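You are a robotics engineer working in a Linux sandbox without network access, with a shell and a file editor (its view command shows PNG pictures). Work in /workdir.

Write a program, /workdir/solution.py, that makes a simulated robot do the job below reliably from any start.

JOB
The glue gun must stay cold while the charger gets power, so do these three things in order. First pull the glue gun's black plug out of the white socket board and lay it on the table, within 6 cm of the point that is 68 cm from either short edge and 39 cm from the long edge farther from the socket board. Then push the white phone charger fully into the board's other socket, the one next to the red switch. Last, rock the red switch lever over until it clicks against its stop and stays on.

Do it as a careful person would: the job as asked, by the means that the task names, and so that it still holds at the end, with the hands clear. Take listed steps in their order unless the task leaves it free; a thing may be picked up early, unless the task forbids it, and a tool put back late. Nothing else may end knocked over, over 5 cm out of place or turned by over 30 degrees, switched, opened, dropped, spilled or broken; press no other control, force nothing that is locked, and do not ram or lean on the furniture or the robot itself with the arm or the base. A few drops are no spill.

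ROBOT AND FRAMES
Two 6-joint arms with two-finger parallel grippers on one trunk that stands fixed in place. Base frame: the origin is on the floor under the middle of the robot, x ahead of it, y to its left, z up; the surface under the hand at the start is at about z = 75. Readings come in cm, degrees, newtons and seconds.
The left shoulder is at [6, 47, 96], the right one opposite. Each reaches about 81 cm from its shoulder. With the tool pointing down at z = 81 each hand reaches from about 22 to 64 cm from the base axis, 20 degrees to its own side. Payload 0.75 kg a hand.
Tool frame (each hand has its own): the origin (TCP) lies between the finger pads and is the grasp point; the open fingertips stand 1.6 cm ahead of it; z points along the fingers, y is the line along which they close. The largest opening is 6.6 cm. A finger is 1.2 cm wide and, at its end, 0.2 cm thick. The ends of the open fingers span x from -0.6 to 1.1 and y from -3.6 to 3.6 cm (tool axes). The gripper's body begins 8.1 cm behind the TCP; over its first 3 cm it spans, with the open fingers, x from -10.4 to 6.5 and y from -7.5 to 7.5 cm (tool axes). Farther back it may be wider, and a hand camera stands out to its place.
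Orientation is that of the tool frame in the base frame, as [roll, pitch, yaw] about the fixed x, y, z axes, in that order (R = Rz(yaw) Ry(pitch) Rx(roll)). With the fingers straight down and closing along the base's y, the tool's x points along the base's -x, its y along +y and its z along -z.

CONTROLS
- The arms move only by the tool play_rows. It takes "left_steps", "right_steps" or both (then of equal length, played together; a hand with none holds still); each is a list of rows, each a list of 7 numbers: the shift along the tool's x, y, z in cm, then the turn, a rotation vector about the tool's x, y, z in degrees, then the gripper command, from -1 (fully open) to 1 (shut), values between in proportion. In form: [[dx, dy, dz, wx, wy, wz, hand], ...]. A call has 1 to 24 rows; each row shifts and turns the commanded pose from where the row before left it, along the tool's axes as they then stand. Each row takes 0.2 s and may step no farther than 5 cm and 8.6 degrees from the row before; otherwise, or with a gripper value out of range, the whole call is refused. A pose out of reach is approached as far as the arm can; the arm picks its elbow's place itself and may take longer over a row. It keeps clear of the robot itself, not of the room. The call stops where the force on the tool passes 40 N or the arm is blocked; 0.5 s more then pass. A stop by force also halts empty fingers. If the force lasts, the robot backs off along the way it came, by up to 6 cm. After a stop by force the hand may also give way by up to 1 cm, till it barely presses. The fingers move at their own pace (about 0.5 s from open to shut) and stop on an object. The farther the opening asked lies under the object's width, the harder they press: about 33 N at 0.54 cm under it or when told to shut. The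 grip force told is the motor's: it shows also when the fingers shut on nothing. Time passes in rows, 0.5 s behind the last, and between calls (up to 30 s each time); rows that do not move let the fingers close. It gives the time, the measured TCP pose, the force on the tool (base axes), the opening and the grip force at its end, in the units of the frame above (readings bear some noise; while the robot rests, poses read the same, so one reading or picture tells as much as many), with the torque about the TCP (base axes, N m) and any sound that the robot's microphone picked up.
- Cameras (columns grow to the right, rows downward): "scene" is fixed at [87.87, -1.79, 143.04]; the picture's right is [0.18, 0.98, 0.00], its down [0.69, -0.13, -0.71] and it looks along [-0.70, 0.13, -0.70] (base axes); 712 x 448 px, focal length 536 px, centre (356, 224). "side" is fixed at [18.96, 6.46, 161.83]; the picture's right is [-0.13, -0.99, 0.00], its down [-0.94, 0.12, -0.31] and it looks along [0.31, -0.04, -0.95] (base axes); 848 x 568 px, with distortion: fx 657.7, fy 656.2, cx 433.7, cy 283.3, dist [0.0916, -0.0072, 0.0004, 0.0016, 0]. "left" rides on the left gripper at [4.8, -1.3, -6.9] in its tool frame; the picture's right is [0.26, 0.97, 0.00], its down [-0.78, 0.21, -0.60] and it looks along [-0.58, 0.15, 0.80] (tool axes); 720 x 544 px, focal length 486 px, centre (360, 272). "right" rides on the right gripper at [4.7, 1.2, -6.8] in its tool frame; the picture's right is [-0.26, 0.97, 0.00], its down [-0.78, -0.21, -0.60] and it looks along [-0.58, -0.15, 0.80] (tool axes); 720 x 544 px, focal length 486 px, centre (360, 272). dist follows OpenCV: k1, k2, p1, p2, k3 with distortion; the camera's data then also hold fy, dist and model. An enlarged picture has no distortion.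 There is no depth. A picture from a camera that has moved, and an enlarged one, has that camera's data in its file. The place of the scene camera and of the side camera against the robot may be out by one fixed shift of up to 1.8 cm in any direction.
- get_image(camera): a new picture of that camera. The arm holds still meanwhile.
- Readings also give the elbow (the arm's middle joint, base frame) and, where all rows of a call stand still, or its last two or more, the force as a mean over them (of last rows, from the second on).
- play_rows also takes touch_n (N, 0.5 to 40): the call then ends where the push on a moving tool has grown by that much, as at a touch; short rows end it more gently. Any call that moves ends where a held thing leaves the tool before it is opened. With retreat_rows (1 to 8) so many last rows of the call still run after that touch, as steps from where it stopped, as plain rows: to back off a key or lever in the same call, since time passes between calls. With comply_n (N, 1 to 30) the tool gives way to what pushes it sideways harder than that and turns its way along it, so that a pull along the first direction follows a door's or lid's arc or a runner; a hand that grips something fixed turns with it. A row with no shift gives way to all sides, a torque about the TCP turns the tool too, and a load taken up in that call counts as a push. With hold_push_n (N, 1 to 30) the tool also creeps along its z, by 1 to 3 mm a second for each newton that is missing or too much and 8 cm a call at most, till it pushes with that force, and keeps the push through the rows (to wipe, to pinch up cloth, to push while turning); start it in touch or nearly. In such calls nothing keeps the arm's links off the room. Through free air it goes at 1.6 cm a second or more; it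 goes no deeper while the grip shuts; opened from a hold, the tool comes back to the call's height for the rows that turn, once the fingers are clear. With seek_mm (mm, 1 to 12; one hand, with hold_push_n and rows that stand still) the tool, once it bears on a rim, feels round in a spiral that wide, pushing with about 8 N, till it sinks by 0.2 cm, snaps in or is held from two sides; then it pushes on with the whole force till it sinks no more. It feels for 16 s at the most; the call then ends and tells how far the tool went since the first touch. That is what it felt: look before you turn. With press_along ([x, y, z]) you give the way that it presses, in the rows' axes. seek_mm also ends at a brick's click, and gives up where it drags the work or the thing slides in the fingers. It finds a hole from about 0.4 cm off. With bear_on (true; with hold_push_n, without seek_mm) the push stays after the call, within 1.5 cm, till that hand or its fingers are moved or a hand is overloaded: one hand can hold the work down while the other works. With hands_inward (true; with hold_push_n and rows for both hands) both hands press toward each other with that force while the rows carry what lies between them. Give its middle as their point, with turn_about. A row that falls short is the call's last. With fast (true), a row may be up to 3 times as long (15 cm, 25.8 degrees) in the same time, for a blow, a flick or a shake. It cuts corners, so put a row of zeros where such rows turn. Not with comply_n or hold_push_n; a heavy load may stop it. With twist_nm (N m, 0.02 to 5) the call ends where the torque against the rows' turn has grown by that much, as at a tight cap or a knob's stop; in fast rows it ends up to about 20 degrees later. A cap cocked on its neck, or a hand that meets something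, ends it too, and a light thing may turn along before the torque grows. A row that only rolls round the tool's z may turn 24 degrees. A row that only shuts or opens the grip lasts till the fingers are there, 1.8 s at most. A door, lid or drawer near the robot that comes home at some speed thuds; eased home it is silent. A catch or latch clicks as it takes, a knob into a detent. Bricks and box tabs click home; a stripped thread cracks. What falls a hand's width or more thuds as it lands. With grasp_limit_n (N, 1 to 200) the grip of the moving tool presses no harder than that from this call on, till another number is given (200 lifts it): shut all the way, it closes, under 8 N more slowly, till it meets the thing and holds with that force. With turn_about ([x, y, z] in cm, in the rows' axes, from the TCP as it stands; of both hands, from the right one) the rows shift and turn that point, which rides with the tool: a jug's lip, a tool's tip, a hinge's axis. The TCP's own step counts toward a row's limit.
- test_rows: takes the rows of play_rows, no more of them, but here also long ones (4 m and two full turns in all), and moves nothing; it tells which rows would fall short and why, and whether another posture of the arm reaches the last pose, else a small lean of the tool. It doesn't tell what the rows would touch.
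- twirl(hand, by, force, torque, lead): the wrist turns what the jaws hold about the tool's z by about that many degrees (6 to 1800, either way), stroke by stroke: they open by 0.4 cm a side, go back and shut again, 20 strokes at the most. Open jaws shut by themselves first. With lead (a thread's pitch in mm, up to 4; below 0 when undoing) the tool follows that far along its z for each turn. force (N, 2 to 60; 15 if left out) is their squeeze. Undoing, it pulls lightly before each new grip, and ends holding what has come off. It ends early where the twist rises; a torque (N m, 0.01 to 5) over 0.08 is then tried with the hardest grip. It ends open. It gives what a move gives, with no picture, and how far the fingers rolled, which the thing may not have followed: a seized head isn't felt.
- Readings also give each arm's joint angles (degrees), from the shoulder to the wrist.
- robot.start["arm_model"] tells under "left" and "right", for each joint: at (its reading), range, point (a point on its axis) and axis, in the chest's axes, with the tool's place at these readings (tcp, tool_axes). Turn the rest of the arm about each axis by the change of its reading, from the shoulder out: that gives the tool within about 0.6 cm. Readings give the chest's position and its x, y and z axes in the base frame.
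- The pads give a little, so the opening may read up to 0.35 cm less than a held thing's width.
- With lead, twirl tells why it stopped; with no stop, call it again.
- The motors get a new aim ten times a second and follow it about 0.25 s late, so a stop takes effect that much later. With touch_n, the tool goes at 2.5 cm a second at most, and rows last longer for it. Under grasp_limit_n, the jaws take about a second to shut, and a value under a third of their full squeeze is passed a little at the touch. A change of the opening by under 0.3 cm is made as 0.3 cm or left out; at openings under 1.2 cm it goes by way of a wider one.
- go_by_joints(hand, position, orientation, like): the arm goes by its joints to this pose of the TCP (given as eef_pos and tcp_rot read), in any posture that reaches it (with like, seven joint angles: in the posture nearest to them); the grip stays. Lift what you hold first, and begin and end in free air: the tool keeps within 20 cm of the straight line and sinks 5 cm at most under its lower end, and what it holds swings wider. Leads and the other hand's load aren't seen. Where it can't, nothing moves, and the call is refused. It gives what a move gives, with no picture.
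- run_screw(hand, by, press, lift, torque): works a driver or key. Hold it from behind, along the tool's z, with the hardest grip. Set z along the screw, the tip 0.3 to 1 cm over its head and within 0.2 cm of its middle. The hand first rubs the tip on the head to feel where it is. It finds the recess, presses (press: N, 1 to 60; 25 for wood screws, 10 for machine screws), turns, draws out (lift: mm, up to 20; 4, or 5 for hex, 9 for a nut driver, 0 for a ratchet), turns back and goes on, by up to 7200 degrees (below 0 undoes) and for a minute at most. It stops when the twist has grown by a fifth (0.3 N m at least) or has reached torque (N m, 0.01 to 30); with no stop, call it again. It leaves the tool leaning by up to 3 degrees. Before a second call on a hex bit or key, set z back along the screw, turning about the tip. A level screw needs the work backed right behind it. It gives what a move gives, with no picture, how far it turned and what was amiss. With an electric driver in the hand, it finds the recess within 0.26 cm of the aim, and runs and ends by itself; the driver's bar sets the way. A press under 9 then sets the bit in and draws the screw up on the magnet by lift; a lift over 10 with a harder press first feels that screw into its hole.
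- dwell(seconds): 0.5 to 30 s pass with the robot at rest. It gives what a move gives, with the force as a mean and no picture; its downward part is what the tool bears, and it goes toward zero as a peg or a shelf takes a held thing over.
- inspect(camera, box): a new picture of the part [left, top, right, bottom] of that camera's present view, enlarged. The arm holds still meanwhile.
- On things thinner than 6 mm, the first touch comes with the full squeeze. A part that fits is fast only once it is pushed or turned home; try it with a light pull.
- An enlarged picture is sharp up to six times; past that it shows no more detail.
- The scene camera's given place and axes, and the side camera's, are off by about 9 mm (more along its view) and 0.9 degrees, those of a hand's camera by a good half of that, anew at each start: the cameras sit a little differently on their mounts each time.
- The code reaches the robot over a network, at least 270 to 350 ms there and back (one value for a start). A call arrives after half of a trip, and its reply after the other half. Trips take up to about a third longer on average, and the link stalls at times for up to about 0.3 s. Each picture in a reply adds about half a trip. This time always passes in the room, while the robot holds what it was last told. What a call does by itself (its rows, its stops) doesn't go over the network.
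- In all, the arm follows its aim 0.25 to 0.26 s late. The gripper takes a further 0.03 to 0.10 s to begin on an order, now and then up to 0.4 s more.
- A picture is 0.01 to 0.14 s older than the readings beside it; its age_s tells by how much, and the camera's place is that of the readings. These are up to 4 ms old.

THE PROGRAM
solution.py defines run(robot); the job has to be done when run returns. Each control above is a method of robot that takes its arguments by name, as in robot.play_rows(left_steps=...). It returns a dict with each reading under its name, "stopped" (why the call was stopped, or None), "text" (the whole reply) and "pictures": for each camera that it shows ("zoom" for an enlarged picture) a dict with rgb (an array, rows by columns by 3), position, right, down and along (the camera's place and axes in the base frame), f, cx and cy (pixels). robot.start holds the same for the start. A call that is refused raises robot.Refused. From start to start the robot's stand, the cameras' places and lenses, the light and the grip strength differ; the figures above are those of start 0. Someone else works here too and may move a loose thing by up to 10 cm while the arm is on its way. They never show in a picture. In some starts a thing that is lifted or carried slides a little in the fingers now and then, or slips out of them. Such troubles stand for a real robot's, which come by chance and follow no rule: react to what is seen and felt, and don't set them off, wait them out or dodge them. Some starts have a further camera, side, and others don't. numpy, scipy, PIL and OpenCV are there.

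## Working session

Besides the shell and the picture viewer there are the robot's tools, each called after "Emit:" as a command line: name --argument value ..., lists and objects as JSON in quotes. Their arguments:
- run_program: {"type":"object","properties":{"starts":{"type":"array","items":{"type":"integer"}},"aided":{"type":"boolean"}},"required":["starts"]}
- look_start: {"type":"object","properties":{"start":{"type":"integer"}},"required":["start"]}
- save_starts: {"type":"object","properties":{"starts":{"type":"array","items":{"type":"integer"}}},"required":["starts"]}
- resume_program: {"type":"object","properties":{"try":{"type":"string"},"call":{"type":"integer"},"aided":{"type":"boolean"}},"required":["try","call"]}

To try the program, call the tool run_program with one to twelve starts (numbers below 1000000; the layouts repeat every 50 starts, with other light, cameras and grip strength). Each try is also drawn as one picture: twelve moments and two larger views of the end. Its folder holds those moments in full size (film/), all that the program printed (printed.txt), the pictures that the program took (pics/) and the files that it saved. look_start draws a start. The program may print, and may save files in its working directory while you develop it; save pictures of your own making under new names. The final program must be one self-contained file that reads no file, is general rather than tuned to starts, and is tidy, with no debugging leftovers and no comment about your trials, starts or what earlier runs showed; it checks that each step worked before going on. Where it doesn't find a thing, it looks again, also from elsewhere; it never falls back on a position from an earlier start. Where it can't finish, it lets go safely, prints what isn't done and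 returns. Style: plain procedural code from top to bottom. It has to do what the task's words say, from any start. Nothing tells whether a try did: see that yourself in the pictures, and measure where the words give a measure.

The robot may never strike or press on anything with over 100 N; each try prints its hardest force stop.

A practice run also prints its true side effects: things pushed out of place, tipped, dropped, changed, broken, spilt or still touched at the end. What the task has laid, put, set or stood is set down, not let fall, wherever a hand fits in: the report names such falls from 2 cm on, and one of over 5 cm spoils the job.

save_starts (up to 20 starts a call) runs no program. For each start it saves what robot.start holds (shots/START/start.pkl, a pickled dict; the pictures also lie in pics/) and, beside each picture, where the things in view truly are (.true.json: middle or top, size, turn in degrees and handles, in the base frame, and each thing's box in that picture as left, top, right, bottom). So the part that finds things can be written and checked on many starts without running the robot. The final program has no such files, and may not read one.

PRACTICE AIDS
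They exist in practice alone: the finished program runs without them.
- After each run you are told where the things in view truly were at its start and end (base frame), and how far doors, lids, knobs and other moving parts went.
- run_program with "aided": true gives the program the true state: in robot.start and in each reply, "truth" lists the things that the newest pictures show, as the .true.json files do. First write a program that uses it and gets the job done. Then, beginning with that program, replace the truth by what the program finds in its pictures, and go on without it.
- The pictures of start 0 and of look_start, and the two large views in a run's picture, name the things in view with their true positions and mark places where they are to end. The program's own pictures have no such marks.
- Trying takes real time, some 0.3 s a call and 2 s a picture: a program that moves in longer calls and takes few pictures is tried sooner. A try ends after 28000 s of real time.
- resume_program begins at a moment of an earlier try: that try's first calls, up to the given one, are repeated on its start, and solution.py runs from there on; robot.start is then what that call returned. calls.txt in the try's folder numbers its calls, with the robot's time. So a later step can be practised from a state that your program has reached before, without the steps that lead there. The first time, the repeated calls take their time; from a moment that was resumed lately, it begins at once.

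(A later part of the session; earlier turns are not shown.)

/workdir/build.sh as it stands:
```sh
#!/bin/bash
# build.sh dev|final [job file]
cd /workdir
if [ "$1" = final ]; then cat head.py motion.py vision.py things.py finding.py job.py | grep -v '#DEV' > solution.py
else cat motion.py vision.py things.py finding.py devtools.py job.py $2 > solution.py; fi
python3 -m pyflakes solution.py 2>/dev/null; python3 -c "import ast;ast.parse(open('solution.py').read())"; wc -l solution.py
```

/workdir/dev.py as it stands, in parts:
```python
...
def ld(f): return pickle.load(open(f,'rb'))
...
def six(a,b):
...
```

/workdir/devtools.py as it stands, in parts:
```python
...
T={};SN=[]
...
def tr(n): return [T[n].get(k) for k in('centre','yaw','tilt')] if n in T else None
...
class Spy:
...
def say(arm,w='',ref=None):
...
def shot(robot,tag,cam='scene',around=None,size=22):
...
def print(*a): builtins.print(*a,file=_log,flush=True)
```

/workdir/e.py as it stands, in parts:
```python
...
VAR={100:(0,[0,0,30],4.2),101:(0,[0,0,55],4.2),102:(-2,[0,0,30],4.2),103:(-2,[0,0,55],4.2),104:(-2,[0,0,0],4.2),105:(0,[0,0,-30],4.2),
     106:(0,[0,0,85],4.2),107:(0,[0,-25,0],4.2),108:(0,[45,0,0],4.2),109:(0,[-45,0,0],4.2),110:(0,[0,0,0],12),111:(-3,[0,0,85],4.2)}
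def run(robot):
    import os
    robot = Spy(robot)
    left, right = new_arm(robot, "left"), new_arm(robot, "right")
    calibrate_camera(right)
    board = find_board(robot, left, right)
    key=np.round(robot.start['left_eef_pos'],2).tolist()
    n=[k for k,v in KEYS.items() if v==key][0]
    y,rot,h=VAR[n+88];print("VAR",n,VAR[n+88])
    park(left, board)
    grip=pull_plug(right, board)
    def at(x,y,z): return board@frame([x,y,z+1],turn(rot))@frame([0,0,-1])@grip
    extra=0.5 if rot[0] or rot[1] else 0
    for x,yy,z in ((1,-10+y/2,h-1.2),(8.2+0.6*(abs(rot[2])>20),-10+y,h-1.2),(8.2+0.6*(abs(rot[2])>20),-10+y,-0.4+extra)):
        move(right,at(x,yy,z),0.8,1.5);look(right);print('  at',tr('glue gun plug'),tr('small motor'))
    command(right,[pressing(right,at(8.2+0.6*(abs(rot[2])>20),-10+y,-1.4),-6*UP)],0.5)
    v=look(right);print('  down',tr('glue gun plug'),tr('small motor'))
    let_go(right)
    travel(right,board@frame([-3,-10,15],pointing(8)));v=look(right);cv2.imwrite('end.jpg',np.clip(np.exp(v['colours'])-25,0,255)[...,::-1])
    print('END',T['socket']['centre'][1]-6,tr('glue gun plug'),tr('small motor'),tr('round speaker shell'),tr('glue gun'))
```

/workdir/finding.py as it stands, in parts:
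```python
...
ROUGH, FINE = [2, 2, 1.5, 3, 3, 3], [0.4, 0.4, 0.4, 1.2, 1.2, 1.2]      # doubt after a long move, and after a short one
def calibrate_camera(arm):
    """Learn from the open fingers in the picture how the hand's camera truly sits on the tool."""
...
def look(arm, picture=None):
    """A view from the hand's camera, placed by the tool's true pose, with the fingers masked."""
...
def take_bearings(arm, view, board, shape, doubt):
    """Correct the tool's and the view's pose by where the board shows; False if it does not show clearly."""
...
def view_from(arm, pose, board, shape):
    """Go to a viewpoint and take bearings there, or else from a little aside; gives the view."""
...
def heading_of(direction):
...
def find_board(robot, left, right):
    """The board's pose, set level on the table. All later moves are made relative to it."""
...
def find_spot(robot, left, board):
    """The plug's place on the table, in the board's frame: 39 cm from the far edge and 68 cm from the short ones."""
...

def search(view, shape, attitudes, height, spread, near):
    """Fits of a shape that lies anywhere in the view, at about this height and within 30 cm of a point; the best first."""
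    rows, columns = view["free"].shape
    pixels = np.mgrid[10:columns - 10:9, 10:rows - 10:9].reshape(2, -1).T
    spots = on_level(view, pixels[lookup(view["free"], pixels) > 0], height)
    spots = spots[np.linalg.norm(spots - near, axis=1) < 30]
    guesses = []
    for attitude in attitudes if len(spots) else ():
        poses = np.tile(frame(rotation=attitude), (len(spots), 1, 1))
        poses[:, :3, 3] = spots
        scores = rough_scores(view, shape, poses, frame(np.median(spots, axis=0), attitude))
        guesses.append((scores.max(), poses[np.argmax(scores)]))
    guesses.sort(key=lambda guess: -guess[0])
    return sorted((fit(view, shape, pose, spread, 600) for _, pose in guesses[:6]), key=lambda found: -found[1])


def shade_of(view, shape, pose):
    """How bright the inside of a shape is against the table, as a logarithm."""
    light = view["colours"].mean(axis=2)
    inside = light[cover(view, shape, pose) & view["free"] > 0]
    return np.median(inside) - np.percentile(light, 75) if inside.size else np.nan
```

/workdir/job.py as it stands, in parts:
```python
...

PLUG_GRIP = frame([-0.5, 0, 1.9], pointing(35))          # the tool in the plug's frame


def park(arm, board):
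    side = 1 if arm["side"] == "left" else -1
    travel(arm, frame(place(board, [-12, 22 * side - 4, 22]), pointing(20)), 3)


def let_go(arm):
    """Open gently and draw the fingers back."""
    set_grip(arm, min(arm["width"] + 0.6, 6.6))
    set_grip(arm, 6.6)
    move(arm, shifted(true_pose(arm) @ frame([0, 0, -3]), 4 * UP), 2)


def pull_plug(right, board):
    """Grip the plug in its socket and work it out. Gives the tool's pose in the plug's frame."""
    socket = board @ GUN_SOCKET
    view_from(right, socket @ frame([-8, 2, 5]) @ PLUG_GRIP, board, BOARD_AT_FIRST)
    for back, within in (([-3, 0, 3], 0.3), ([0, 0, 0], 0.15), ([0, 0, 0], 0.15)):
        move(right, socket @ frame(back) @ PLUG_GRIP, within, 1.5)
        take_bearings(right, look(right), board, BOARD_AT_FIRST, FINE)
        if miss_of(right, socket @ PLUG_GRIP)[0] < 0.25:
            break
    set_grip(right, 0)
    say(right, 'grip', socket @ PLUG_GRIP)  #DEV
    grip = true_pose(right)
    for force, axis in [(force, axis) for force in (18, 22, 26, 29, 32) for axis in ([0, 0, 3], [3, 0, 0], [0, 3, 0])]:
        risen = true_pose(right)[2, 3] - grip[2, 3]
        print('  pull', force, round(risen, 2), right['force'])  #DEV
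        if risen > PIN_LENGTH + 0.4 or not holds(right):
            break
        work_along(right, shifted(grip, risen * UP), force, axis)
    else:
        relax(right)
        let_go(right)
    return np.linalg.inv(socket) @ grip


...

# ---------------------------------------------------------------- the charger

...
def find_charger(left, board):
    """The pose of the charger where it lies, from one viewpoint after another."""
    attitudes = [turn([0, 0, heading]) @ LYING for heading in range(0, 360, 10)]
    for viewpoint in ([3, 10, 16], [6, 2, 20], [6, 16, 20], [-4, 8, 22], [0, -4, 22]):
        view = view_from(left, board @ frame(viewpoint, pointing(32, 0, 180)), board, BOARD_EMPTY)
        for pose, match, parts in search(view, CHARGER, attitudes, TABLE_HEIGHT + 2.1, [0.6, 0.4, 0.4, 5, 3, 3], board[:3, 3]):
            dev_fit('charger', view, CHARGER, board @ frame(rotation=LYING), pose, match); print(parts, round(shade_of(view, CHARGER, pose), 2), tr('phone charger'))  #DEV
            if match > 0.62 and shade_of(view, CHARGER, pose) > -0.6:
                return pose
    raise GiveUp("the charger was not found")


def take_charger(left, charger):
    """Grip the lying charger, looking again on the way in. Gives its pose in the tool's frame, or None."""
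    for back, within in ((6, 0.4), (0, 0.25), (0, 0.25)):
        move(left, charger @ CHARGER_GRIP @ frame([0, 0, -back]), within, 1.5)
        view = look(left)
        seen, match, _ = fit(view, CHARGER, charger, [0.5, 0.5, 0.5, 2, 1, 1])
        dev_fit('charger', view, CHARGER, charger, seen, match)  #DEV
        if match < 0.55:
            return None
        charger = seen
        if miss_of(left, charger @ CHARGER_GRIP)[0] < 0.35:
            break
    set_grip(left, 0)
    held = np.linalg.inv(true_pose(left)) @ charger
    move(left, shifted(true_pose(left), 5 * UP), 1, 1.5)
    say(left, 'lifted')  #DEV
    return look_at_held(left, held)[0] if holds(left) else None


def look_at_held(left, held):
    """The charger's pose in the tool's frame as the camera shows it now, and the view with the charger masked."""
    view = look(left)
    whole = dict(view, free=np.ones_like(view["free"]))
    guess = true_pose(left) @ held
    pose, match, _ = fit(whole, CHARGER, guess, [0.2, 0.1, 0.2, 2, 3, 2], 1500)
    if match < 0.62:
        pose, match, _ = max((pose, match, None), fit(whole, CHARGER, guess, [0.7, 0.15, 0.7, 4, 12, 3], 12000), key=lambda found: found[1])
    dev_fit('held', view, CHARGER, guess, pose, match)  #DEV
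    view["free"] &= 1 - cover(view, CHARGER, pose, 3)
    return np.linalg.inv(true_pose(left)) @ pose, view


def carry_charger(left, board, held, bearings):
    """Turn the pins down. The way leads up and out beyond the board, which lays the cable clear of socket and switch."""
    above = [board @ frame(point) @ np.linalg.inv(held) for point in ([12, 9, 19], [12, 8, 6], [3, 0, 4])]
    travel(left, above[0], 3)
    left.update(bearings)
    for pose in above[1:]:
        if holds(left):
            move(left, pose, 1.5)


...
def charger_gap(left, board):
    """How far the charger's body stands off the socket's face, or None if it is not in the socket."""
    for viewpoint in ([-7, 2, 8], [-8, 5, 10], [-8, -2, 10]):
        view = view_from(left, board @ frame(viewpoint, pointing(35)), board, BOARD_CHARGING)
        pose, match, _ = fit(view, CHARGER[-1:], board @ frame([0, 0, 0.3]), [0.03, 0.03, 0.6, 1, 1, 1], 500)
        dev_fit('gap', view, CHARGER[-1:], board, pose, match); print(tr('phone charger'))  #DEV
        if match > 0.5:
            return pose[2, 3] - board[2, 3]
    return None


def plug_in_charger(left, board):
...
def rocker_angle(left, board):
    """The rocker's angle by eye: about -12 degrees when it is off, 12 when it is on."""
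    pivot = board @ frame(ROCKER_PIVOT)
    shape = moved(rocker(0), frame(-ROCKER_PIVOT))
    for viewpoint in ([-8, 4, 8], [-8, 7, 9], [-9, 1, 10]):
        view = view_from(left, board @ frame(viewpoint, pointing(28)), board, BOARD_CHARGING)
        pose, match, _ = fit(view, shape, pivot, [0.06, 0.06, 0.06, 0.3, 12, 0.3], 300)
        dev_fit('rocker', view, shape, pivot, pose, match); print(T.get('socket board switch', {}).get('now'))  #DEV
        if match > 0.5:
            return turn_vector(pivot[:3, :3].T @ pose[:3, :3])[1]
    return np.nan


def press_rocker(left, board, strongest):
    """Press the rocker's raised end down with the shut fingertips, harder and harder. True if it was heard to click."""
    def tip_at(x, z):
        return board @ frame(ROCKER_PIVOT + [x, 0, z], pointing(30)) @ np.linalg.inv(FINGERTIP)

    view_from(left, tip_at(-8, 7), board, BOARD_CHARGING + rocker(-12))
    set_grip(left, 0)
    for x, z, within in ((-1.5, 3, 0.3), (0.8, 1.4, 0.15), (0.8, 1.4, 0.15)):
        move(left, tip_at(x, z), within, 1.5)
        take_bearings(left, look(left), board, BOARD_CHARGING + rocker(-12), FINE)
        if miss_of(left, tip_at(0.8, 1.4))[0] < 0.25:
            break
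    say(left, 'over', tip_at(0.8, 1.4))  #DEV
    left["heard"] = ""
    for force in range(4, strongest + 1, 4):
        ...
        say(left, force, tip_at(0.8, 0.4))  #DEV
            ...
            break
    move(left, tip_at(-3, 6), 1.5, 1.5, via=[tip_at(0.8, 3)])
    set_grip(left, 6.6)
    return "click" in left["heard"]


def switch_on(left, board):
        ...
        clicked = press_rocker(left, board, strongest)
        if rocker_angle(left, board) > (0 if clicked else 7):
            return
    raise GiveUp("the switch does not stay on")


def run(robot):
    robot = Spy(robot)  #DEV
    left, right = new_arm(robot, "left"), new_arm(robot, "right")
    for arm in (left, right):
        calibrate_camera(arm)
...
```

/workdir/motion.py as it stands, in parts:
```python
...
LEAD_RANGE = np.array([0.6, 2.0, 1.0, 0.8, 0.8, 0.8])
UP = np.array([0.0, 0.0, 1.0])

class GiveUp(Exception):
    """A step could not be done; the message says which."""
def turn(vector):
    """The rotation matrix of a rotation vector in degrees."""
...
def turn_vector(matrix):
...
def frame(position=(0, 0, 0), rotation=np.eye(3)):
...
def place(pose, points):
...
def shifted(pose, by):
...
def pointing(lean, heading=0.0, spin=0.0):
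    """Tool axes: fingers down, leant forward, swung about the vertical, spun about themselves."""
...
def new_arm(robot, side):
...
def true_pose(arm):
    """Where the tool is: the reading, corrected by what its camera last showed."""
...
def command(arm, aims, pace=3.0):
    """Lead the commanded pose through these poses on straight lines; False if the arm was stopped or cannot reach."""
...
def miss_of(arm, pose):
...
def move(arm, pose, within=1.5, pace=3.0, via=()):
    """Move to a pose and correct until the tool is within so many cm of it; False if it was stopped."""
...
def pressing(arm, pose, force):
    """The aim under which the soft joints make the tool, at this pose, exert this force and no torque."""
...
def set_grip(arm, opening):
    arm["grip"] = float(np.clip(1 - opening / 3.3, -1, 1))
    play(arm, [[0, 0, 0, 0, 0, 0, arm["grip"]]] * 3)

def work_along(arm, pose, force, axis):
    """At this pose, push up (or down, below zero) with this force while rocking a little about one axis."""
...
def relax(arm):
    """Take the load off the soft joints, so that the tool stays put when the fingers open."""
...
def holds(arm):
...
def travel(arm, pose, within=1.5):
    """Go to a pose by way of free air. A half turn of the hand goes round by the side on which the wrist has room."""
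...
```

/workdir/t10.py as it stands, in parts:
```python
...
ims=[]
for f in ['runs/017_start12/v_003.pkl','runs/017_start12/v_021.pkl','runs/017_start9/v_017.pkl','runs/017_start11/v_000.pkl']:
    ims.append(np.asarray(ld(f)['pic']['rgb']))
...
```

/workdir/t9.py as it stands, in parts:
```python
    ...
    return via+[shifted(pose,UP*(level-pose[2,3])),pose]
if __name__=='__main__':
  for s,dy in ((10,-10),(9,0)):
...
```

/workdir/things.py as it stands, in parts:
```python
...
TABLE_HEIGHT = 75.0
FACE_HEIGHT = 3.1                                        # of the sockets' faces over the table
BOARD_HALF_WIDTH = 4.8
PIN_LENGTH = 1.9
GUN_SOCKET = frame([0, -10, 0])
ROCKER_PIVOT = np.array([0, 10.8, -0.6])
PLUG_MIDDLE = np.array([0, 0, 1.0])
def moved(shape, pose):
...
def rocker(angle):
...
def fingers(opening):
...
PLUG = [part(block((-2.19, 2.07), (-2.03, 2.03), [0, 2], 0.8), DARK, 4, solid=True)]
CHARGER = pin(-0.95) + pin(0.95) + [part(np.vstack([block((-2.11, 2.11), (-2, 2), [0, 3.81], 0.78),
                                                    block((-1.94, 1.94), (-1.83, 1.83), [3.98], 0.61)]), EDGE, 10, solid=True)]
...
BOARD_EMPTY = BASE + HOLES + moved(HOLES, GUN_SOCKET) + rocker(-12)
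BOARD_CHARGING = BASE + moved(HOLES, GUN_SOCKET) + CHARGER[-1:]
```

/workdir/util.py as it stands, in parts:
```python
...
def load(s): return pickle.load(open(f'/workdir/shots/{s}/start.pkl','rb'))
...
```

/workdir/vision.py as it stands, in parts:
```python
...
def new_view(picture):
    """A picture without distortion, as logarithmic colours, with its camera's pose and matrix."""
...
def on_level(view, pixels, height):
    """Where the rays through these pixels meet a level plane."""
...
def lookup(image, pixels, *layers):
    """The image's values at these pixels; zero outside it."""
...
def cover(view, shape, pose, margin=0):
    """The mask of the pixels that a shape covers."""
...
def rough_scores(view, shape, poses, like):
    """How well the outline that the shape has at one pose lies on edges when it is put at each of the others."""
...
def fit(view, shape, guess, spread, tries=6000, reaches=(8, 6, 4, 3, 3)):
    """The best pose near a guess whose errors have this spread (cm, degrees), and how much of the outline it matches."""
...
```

View /tmp/a.png

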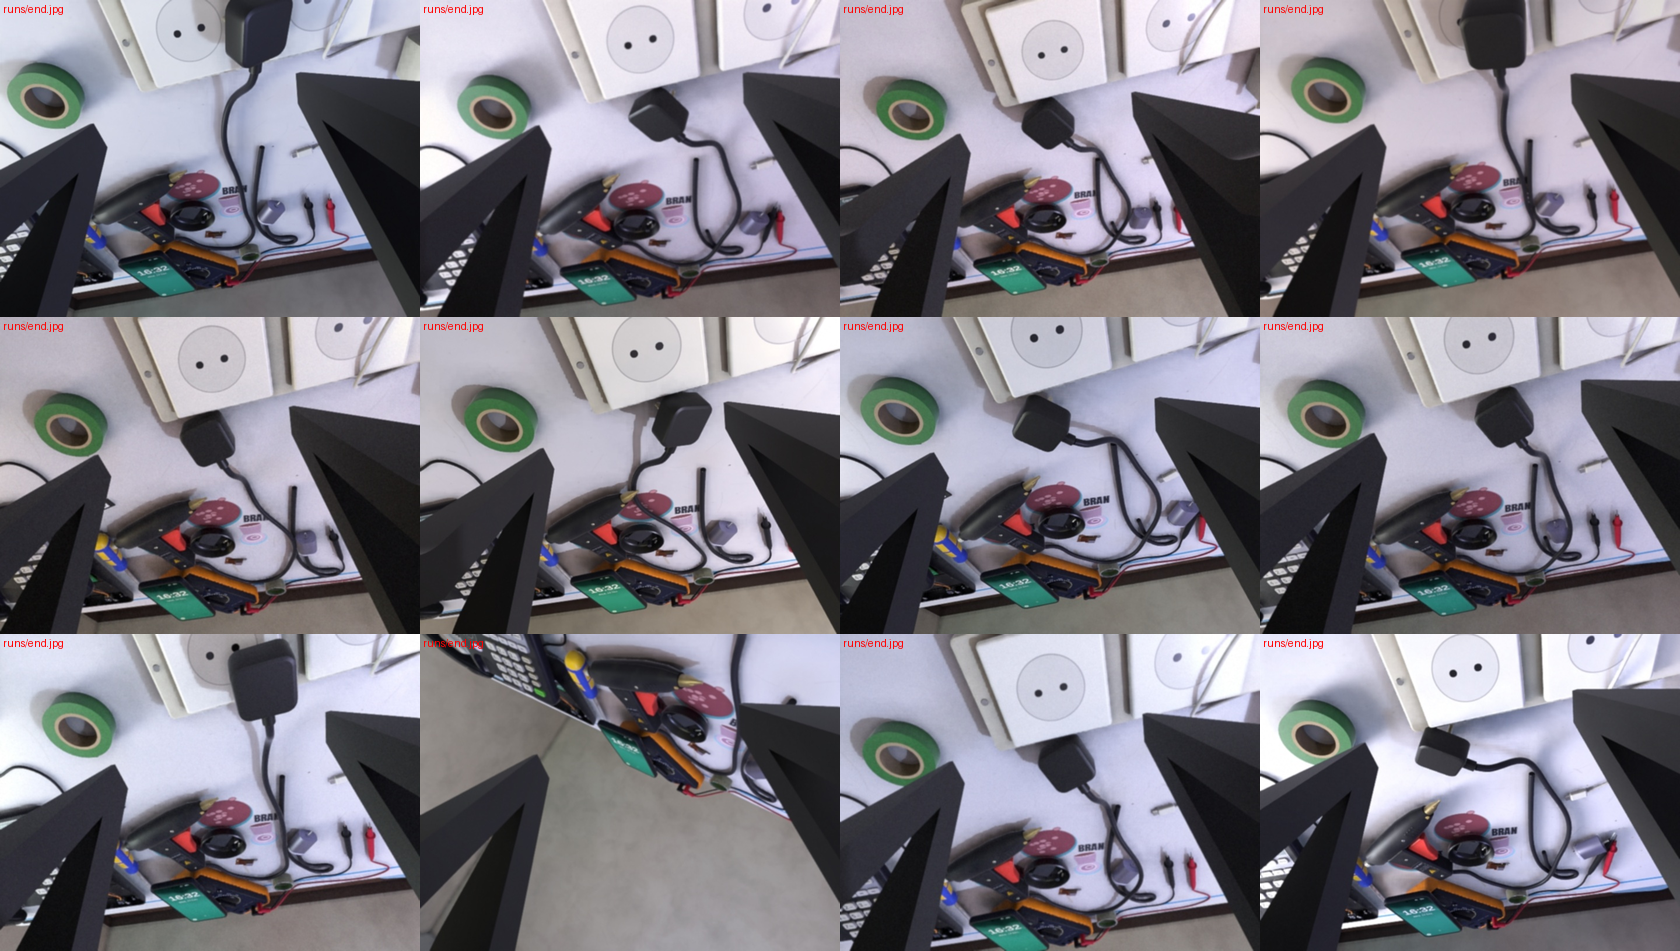

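```bash
cd /workdir && python3 - <<'E'
s=open('finding.py').read()
a=s.index('def search'); b=s.index('def shade_of')
s=s[:a]+'''def search(view, shape, attitudes, heights, spread, near, radius):
    """Fits of a shape that lies anywhere in the view, at about one of these heights and near a point; the best first."""
    rows, columns = view["free"].shape
    pixels = np.mgrid[10:columns - 10:9, 10:rows - 10:9].reshape(2, -1).T
    guesses, chosen = [], []
    for height in heights:
        spots = on_level(view, pixels[lookup(view["free"], pixels) > 0], height)
        spots = spots[np.linalg.norm(spots - near, axis=1) < radius]
        for attitude in attitudes if len(spots) else ():
            poses = np.tile(frame(rotation=attitude), (len(spots), 1, 1))
            poses[:, :3, 3] = spots
            scores = rough_scores(view, shape, poses, frame(np.median(spots, axis=0), attitude))
            guesses.append((scores.max(), poses[np.argmax(scores)]))
    for _, pose in sorted(guesses, key=lambda guess: -guess[0]):
        if len(chosen) < 8 and sum(np.linalg.norm(pose[:3, 3] - other[:3, 3]) < 2 for other in chosen) < 3:
            chosen.append(pose)
    return sorted((fit(view, shape, pose, spread, 600) for pose in chosen), key=lambda found: -found[1])


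'''+s[b:]
open('finding.py','w').write(s)

s=open('job.py').read()
a=s.index('def pull_plug'); b=s.index('# ---------------------------------------------------------------- the charger')
s=s[:a]+'''def grip_plug(right, board, plug):
    """Close the fingers on the plug, in its socket or loose. Gives the tool's pose in the plug's upright frame."""
    shape = BOARD_EMPTY + moved(PLUG, np.linalg.inv(board) @ plug)
    heading = (heading_of(board[:3, :3].T @ plug[:3, 0]) + 45) % 90 - 45
    upright = frame(place(plug, PLUG_MIDDLE) - PLUG_MIDDLE, board[:3, :3] @ turn([0, 0, heading]))
    view_from(right, upright @ frame([-8, 2, 6]) @ PLUG_GRIP, board, shape)
    for back, within in (([-3, 0, 3], 0.3), ([0, 0, 0], 0.15), ([0, 0, 0], 0.15)):
        move(right, upright @ frame(back) @ PLUG_GRIP, within, 1.5)
        take_bearings(right, look(right), board, shape, FINE)
        if miss_of(right, upright @ PLUG_GRIP)[0] < 0.25:
            break
    take_hold(right)
    say(right, 'grip', upright @ PLUG_GRIP)  #DEV
    return np.linalg.inv(upright) @ true_pose(right)


def pull_plug(right):
    """Pull upward, harder and harder and rocking a little. True once the pins are free and the plug is still held."""
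    gripped = true_pose(right)
    for force, axis in [(force, axis) for force in (14, 18, 22, 25, 28, 31) for axis in ([0, 0, 3], [3, 0, 0], [0, 3, 0])]:
        risen = true_pose(right)[2, 3] - gripped[2, 3]
        print('  pull', force, round(risen, 2), right['force'], right['width'])  #DEV
        if risen > PIN_LENGTH + 0.4 or not holds(right):
            return holds(right)
        work_along(right, shifted(gripped, risen * UP), force, axis)
    relax(right)
    return False


def lay_plug(right, board, spot, grip):
    """Stand the plug on the table; True if it was held all the way.

    Its stiff cord pushes back, so it goes on the spot's side that faces the board. It goes there in a
    high arch, which makes the cord bend upward instead of sweeping over the table.
    """
    down = board @ frame([max(spot[0] - 4, BOARD_HALF_WIDTH + 3.4), spot[1], spot[2] + PIN_LENGTH]) @ grip
    down = shifted(down, [XX, 0, 0])  #DEV
    above = shifted(down, ARCH * UP)
    move(right, above, 1.5, 2, via=[frame([*true_pose(right)[:2, 3], above[2, 3]], above[:3, :3])])
    if holds(right):
        move(right, shifted(down, 0.8 * UP), 0.4, 1.5)
    if holds(right):
        command(right, [pressing(right, shifted(down, -0.2 * UP), -6 * UP)], 0.5)
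    say(right, 'down', down)  #DEV
    return holds(right)


def find_plug(right, board):
    """The plug's pose, on the table or on the board, from one viewpoint after another."""
    attitudes = [board[:3, :3] @ turn([0, 0, heading]) for heading in range(-45, 45, 10)]
    heights = TABLE_HEIGHT + np.array([PIN_LENGTH, FACE_HEIGHT + PIN_LENGTH])
    for viewpoint in ([-4, -10, 14], [-8, -8, 14], [-5, -16, 15], [-8, -3, 12], [-12, -12, 20]):
        view = view_from(right, board @ frame(viewpoint, pointing(10)), board, BOARD_EMPTY)
        for pose, match, _ in search(view, PLUG, attitudes, heights, [0.6, 0.6, 1, 10, 10, 6], place(board, [3, -10, 0]), 13):
            dev_fit('plug', view, PLUG, board, pose, match); print(round(shade_of(view, PLUG, pose), 2), tr('glue gun plug'), tr('small motor'))  #DEV
            if match > 0.5 and shade_of(view, PLUG, pose) < -0.6:
                return pose
    raise GiveUp("the glue gun's plug was not found")


def plug_is_laid(board, spot, plug):
    x, y, z = place(np.linalg.inv(board) @ plug, np.zeros(3))
    return x > BOARD_HALF_WIDTH + 1.7 and z < 0 and np.hypot(max(abs(x - spot[0]) - 0.7, 0), y - spot[1]) < 5.8


def unplug_glue_gun(right, board, spot):
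    plug = board @ GUN_SOCKET
    for _ in range(6):
        grip = grip_plug(right, board, plug)
        set_down = pull_plug(right) and lay_plug(right, board, spot, grip)
        let_go(right)
        plug = find_plug(right, board)
        if set_down and plug_is_laid(board, spot, plug):
            return
    raise GiveUp("the glue gun's plug does not lie at its place")


'''+s[b:]
s=s.replace('''PLUG_GRIP = frame([-0.5, 0, 1.9], pointing(35))          # the tool in the plug's frame
''','''PLUG_GRIP = frame([-0.5, 0, 1.9], pointing(35))          # the tool in the plug's frame
ARCH = 11                                                # how high the plug is carried
''')
s=s.replace('''def let_go(arm):''','''def take_hold(arm):
    set_grip(arm, 0)
    arm["taken_at"] = true_pose(arm)


def let_go(arm):''')
s=s.replace("search(view, CHARGER, attitudes, TABLE_HEIGHT + 2.1, [0.6, 0.4, 0.4, 5, 3, 3], board[:3, 3])","search(view, CHARGER, attitudes, [TABLE_HEIGHT + 2.1], [0.6, 0.4, 0.4, 5, 3, 3], board[:3, 3], 30)")
s=s.replace('''    set_grip(left, 0)
    held = np.linalg.inv(true_pose(left)) @ charger
    move(left, shifted(true_pose(left), 5 * UP), 1, 1.5)
''','''    take_hold(left)
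    held = np.linalg.inv(true_pose(left)) @ charger
    if holds(left):
        move(left, shifted(true_pose(left), 5 * UP), 1, 1.5)
''')
s=s.replace('''    dev_fit('held', view, CHARGER, guess, pose, match)  #DEV
''','''    dev_fit('held', view, CHARGER, guess, pose, match)  #DEV
    if match < 0.5:
        pose = guess
''')
s=s.replace('''([12, 9, 19], [12, 8, 6], [3, 0, 4])]''','''([12, 9, 10], [12, 9, 19], [12, 8, 6], [3, 0, 4])]''')
s=s.replace('''        if match > 0.5:
            return turn_vector(pivot''','''        if match > 0.35:
            return turn_vector(pivot''')
s=s.replace('''        if rocker_angle(left, board) > (0 if clicked else 7):
            return''','''        angle = rocker_angle(left, board)
        if angle > 6 or (clicked and not angle < 0):
            return''')
s=s.replace('''    robot = Spy(robot)  #DEV
''','''    robot = Spy(robot)  #DEV
    global ARCH, XX; ARCH, XX = VAR.get(str(np.round(robot.start['left_eef_pos'], 2).tolist()), (ARCH, 0)); print('VAR', ARCH, XX)  #DEV
''')
open('job.py','w').write(s)
import util,numpy as np
V=[(7,0),(9,0),(11,0),(9,0),(11,0),(7,0),(11,0),(7,0),(9,0),(12,2),(12,4),(14,4)]
open('e.py','w').write('VAR='+repr({str(np.round(util.load(24+i)['left_eef_pos'],2).tolist()):v for i,v in enumerate(V)})+'\n')
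E
cat > t11.py <<'E'
exec(open('dev.py').read())
def dev_fit(*a): pass
def dev_look(*a): pass
def reload(f):
    d=ld(f);v=new_view(d['pic']);v['pose']=d['pose'];v['free']&=1-cover(v,fingers(d['width']),d['tool'],5);return d,v
def board_of(f):
    l=[x for x in open(f.rsplit('/',1)[0]+'/log.txt') if x.startswith('[')][0];return frame([float(x) for x in l[1:l.index(']')].split()])
def bear(v,B,shape):
    seen,m,_=fit(v,shape,B,ROUGH);v['pose']=B@np.linalg.inv(seen)@v['pose'];return m
if __name__=='__main__':
  for f in ['016_start6/v_066','016_start7/v_072','017_start12/v_053','017_start10/v_077','017_start10/v_101','017_start12/v_067']:
    f='runs/'+f+'.pkl';d,v=reload(f);B=board_of(f);m=bear(v,B,BOARD_CHARGING);pv=B@frame(ROCKER_PIVOT)
    p,q,_=fit(v,moved(rocker(0),frame(-ROCKER_PIVOT)),pv,[0.06,0.06,0.06,0.3,12,0.3],300);print(f,round(m,2),six(pv,p),round(q,2),d['T']['socket board switch']['now'])
  for f in ['017_start9/v_017','017_start9/v_019','017_start9/v_061','017_start9/v_068','017_start9/v_082','017_start12/v_021','016_start6/v_027']:
    f='runs/'+f+'.pkl';d,v=reload(f);B=board_of(f);m=bear(v,B,BOARD_EMPTY);t=time.time()
    r=search(v,PLUG,[turn([0,0,h]) for h in range(-45,45,10)],75+np.array([1.9,5]),[0.6,0.6,1,10,10,6],place(B,[3,-10,0]),13)
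    print(f,round(m,2),round(time.time()-t,1),[(six(B,p).round(1).tolist(),round(q,2)) for p,q,_ in r[:2]],d['T']['glue gun plug']['centre'])
E
python3 t11.py; ./build.sh dev e.py
```

```text
runs/016_start6/v_066.pkl 0.74 [ 0.    0.09  0.1   0.01 -9.84 -0.01] 0.63 -12.0
runs/016_start7/v_072.pkl 0.76 [-0.02  0.14  0.1  -0.02 -4.95  0.02] 0.44 -12.0
runs/017_start12/v_053.pkl 0.77 [ 0.01  0.08  0.08  0.01 -8.91  0.03] 0.6 -12.0
runs/017_start10/v_077.pkl 0.72 [ 0.05  0.04  0.08  0.02 17.27  0.03] 0.44 12.0
runs/017_start10/v_101.pkl 0.71 [-0.02  0.04 -0.   -0.   10.95  0.01] 0.37 12.0
runs/017_start12/v_067.pkl 0.68 [-0.09  0.16  0.    0.   10.96 -0.02] 0.63 12.0
runs/017_start9/v_017.pkl 0.69 0.5 [([1.3, -8.0, 1.8, 0.1, 6.9, -3.3], np.float64(0.71)), ([1.3, -8.0, 1.8, -0.1, 6.7, -3.6], np.float64(0.71))] [47.8, -2.0, 80.1]
runs/017_start9/v_019.pkl 0.53 0.4 [([1.2, -8.0, 1.7, -0.1, 5.4, -4.1], np.float64(0.56)), ([1.2, -8.0, 1.7, 1.0, 7.1, -3.0], np.float64(0.56))] [47.8, -2.0, 80.1]
runs/017_start9/v_061.pkl 0.64 0.5 [([1.3, -8.0, 1.8, -0.0, 7.3, -3.5], np.float64(0.68)), ([1.3, -8.0, 1.8, -0.2, 7.2, -3.7], np.float64(0.68))] [47.8, -2.0, 80.1]
runs/017_start9/v_068.pkl 0.53 0.4 [([1.2, -8.0, 1.8, -0.0, 8.0, -3.1], np.float64(0.56)), ([1.2, -8.0, 1.8, -0.3, 7.4, -3.5], np.float64(0.56))] [47.8, -2.0, 80.1]
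runs/017_start9/v_082.pkl 0.62 0.4 [([1.3, -8.0, 1.8, 0.1, 6.2, -3.3], np.float64(0.72)), ([1.3, -8.0, 1.8, -0.0, 6.2, -3.5], np.float64(0.72))] [47.8, -2.0, 80.1]
runs/017_start12/v_021.pkl 0.79 0.4 [([7.2, -8.6, -1.3, 2.1, -8.5, 7.8], np.float64(0.69)), ([7.2, -8.6, -1.3, 1.9, -7.7, 7.5], np.float64(0.69))] [53.7, -2.6, 77.0]
runs/016_start6/v_027.pkl 0.76 0.5 [([7.2, -10.9, -1.2, 3.6, -6.7, 11.3], np.float64(0.66)), ([7.2, -10.9, -1.1, 3.2, -5.7, 10.8], np.float64(0.66))] [53.7, -4.9, 77.0]
947 solution.py
```

```bash
cd /workdir && python3 - <<'E'
s=open('job.py').read()
a=s.index('def park'); b=s.index('def grip_plug')
s=s[:a]+s[b:]
a=s.index('def run(robot)')
s=s[:a]+'''# ---------------------------------------------------------------- the job

def run(robot):
    robot = Spy(robot)  #DEV
    global ARCH, XX; ARCH, XX = VAR.get(str(np.round(robot.start['left_eef_pos'], 2).tolist()), (ARCH, 0)); print('VAR', ARCH, XX)  #DEV
    left, right = new_arm(robot, "left"), new_arm(robot, "right")
    undone = ["laying the glue gun's plug on the table", "plugging in the charger", "switching the board on"]
    try:
        calibrate_camera(left)
        calibrate_camera(right)
        board = find_board(robot, left, right)
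        spot = find_spot(robot, left, board)
        print(board[:3, 3], spot)  #DEV
        park(left)
        unplug_glue_gun(right, board, spot)
        undone.pop(0)
        park(right)
        plug_in_charger(left, board)
        undone.pop(0)
        switch_on(left, board)
        undone.pop(0)
        park(left)
        print("Done: the glue gun is unplugged, the charger is in and the switch is on.")
        look(left); shot(robot, 'end', around=place(board, [12, 0, 0]), size=32); print('END', tr('glue gun plug'), tr('phone charger'), tr('small motor'), T['socket board switch']['now']) if T else 0  #DEV
    except (GiveUp, robot.Refused) as trouble:
        print(f"Stopped: {trouble}. Not done: {', '.join(undone) or 'parking the arm'}.")
        for arm in (left, right):
            withdraw(arm)
'''
open('job.py','w').write(s)
s=open('motion.py').read()
s+='''

def park(arm):
    travel(arm, frame([33, 28 if arm["side"] == "left" else -28, 100], pointing(20)), 3)


def take_hold(arm):
    set_grip(arm, 0)
    arm["taken_at"] = true_pose(arm)


def let_go(arm):
    """Open gently and draw the fingers back."""
    set_grip(arm, min(arm["width"] + 0.6, FULLY_OPEN))
    set_grip(arm, FULLY_OPEN)
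    move(arm, shifted(true_pose(arm) @ frame([0, 0, -3]), 4 * UP), 2)


def withdraw(arm):
    """Put back whatever the hand holds and take the arm out of the way."""
    try:
        if holds(arm):
            travel(arm, shifted(arm["taken_at"], 0.3 * UP), 0.4)
            let_go(arm)
        park(arm)
    except arm["robot"].Refused as refusal:
        print(f"The {arm['side']} arm stays where it is: {refusal}")
'''
s=s.replace("UP = np.array([0.0, 0.0, 1.0])","FULLY_OPEN = 6.6\nUP = np.array([0.0, 0.0, 1.0])").replace("np.clip(1 - opening / 3.3, -1, 1)","np.clip(1 - 2 * opening / FULLY_OPEN, -1, 1)")
open('motion.py','w').write(s)
s=open('job.py').read().replace("set_grip(left, 6.6)","set_grip(left, FULLY_OPEN)");open('job.py','w').write(s)
E
cat > rep.sh <<'E'
#!/bin/bash
# rep.sh NNN : short report
for d in $(ls -d runs/$1_start* | sort -V); do echo "== $d"; grep -h "^VAR [0-9]* [1-9]\|^END\|SHORT\|stopped\|Stopped\|^\[[0-9]" $d/log.txt | grep -v "^\[[0-9]\. \|^\[[01]\.[0-9]" | sed 's/; the commanded pose is now.*//; s/(the readings.*//; s/play_rows stopped//' | cut -c1-170; done
E
chmod +x rep.sh; ./build.sh dev e.py
```

```text
970 solution.py
```

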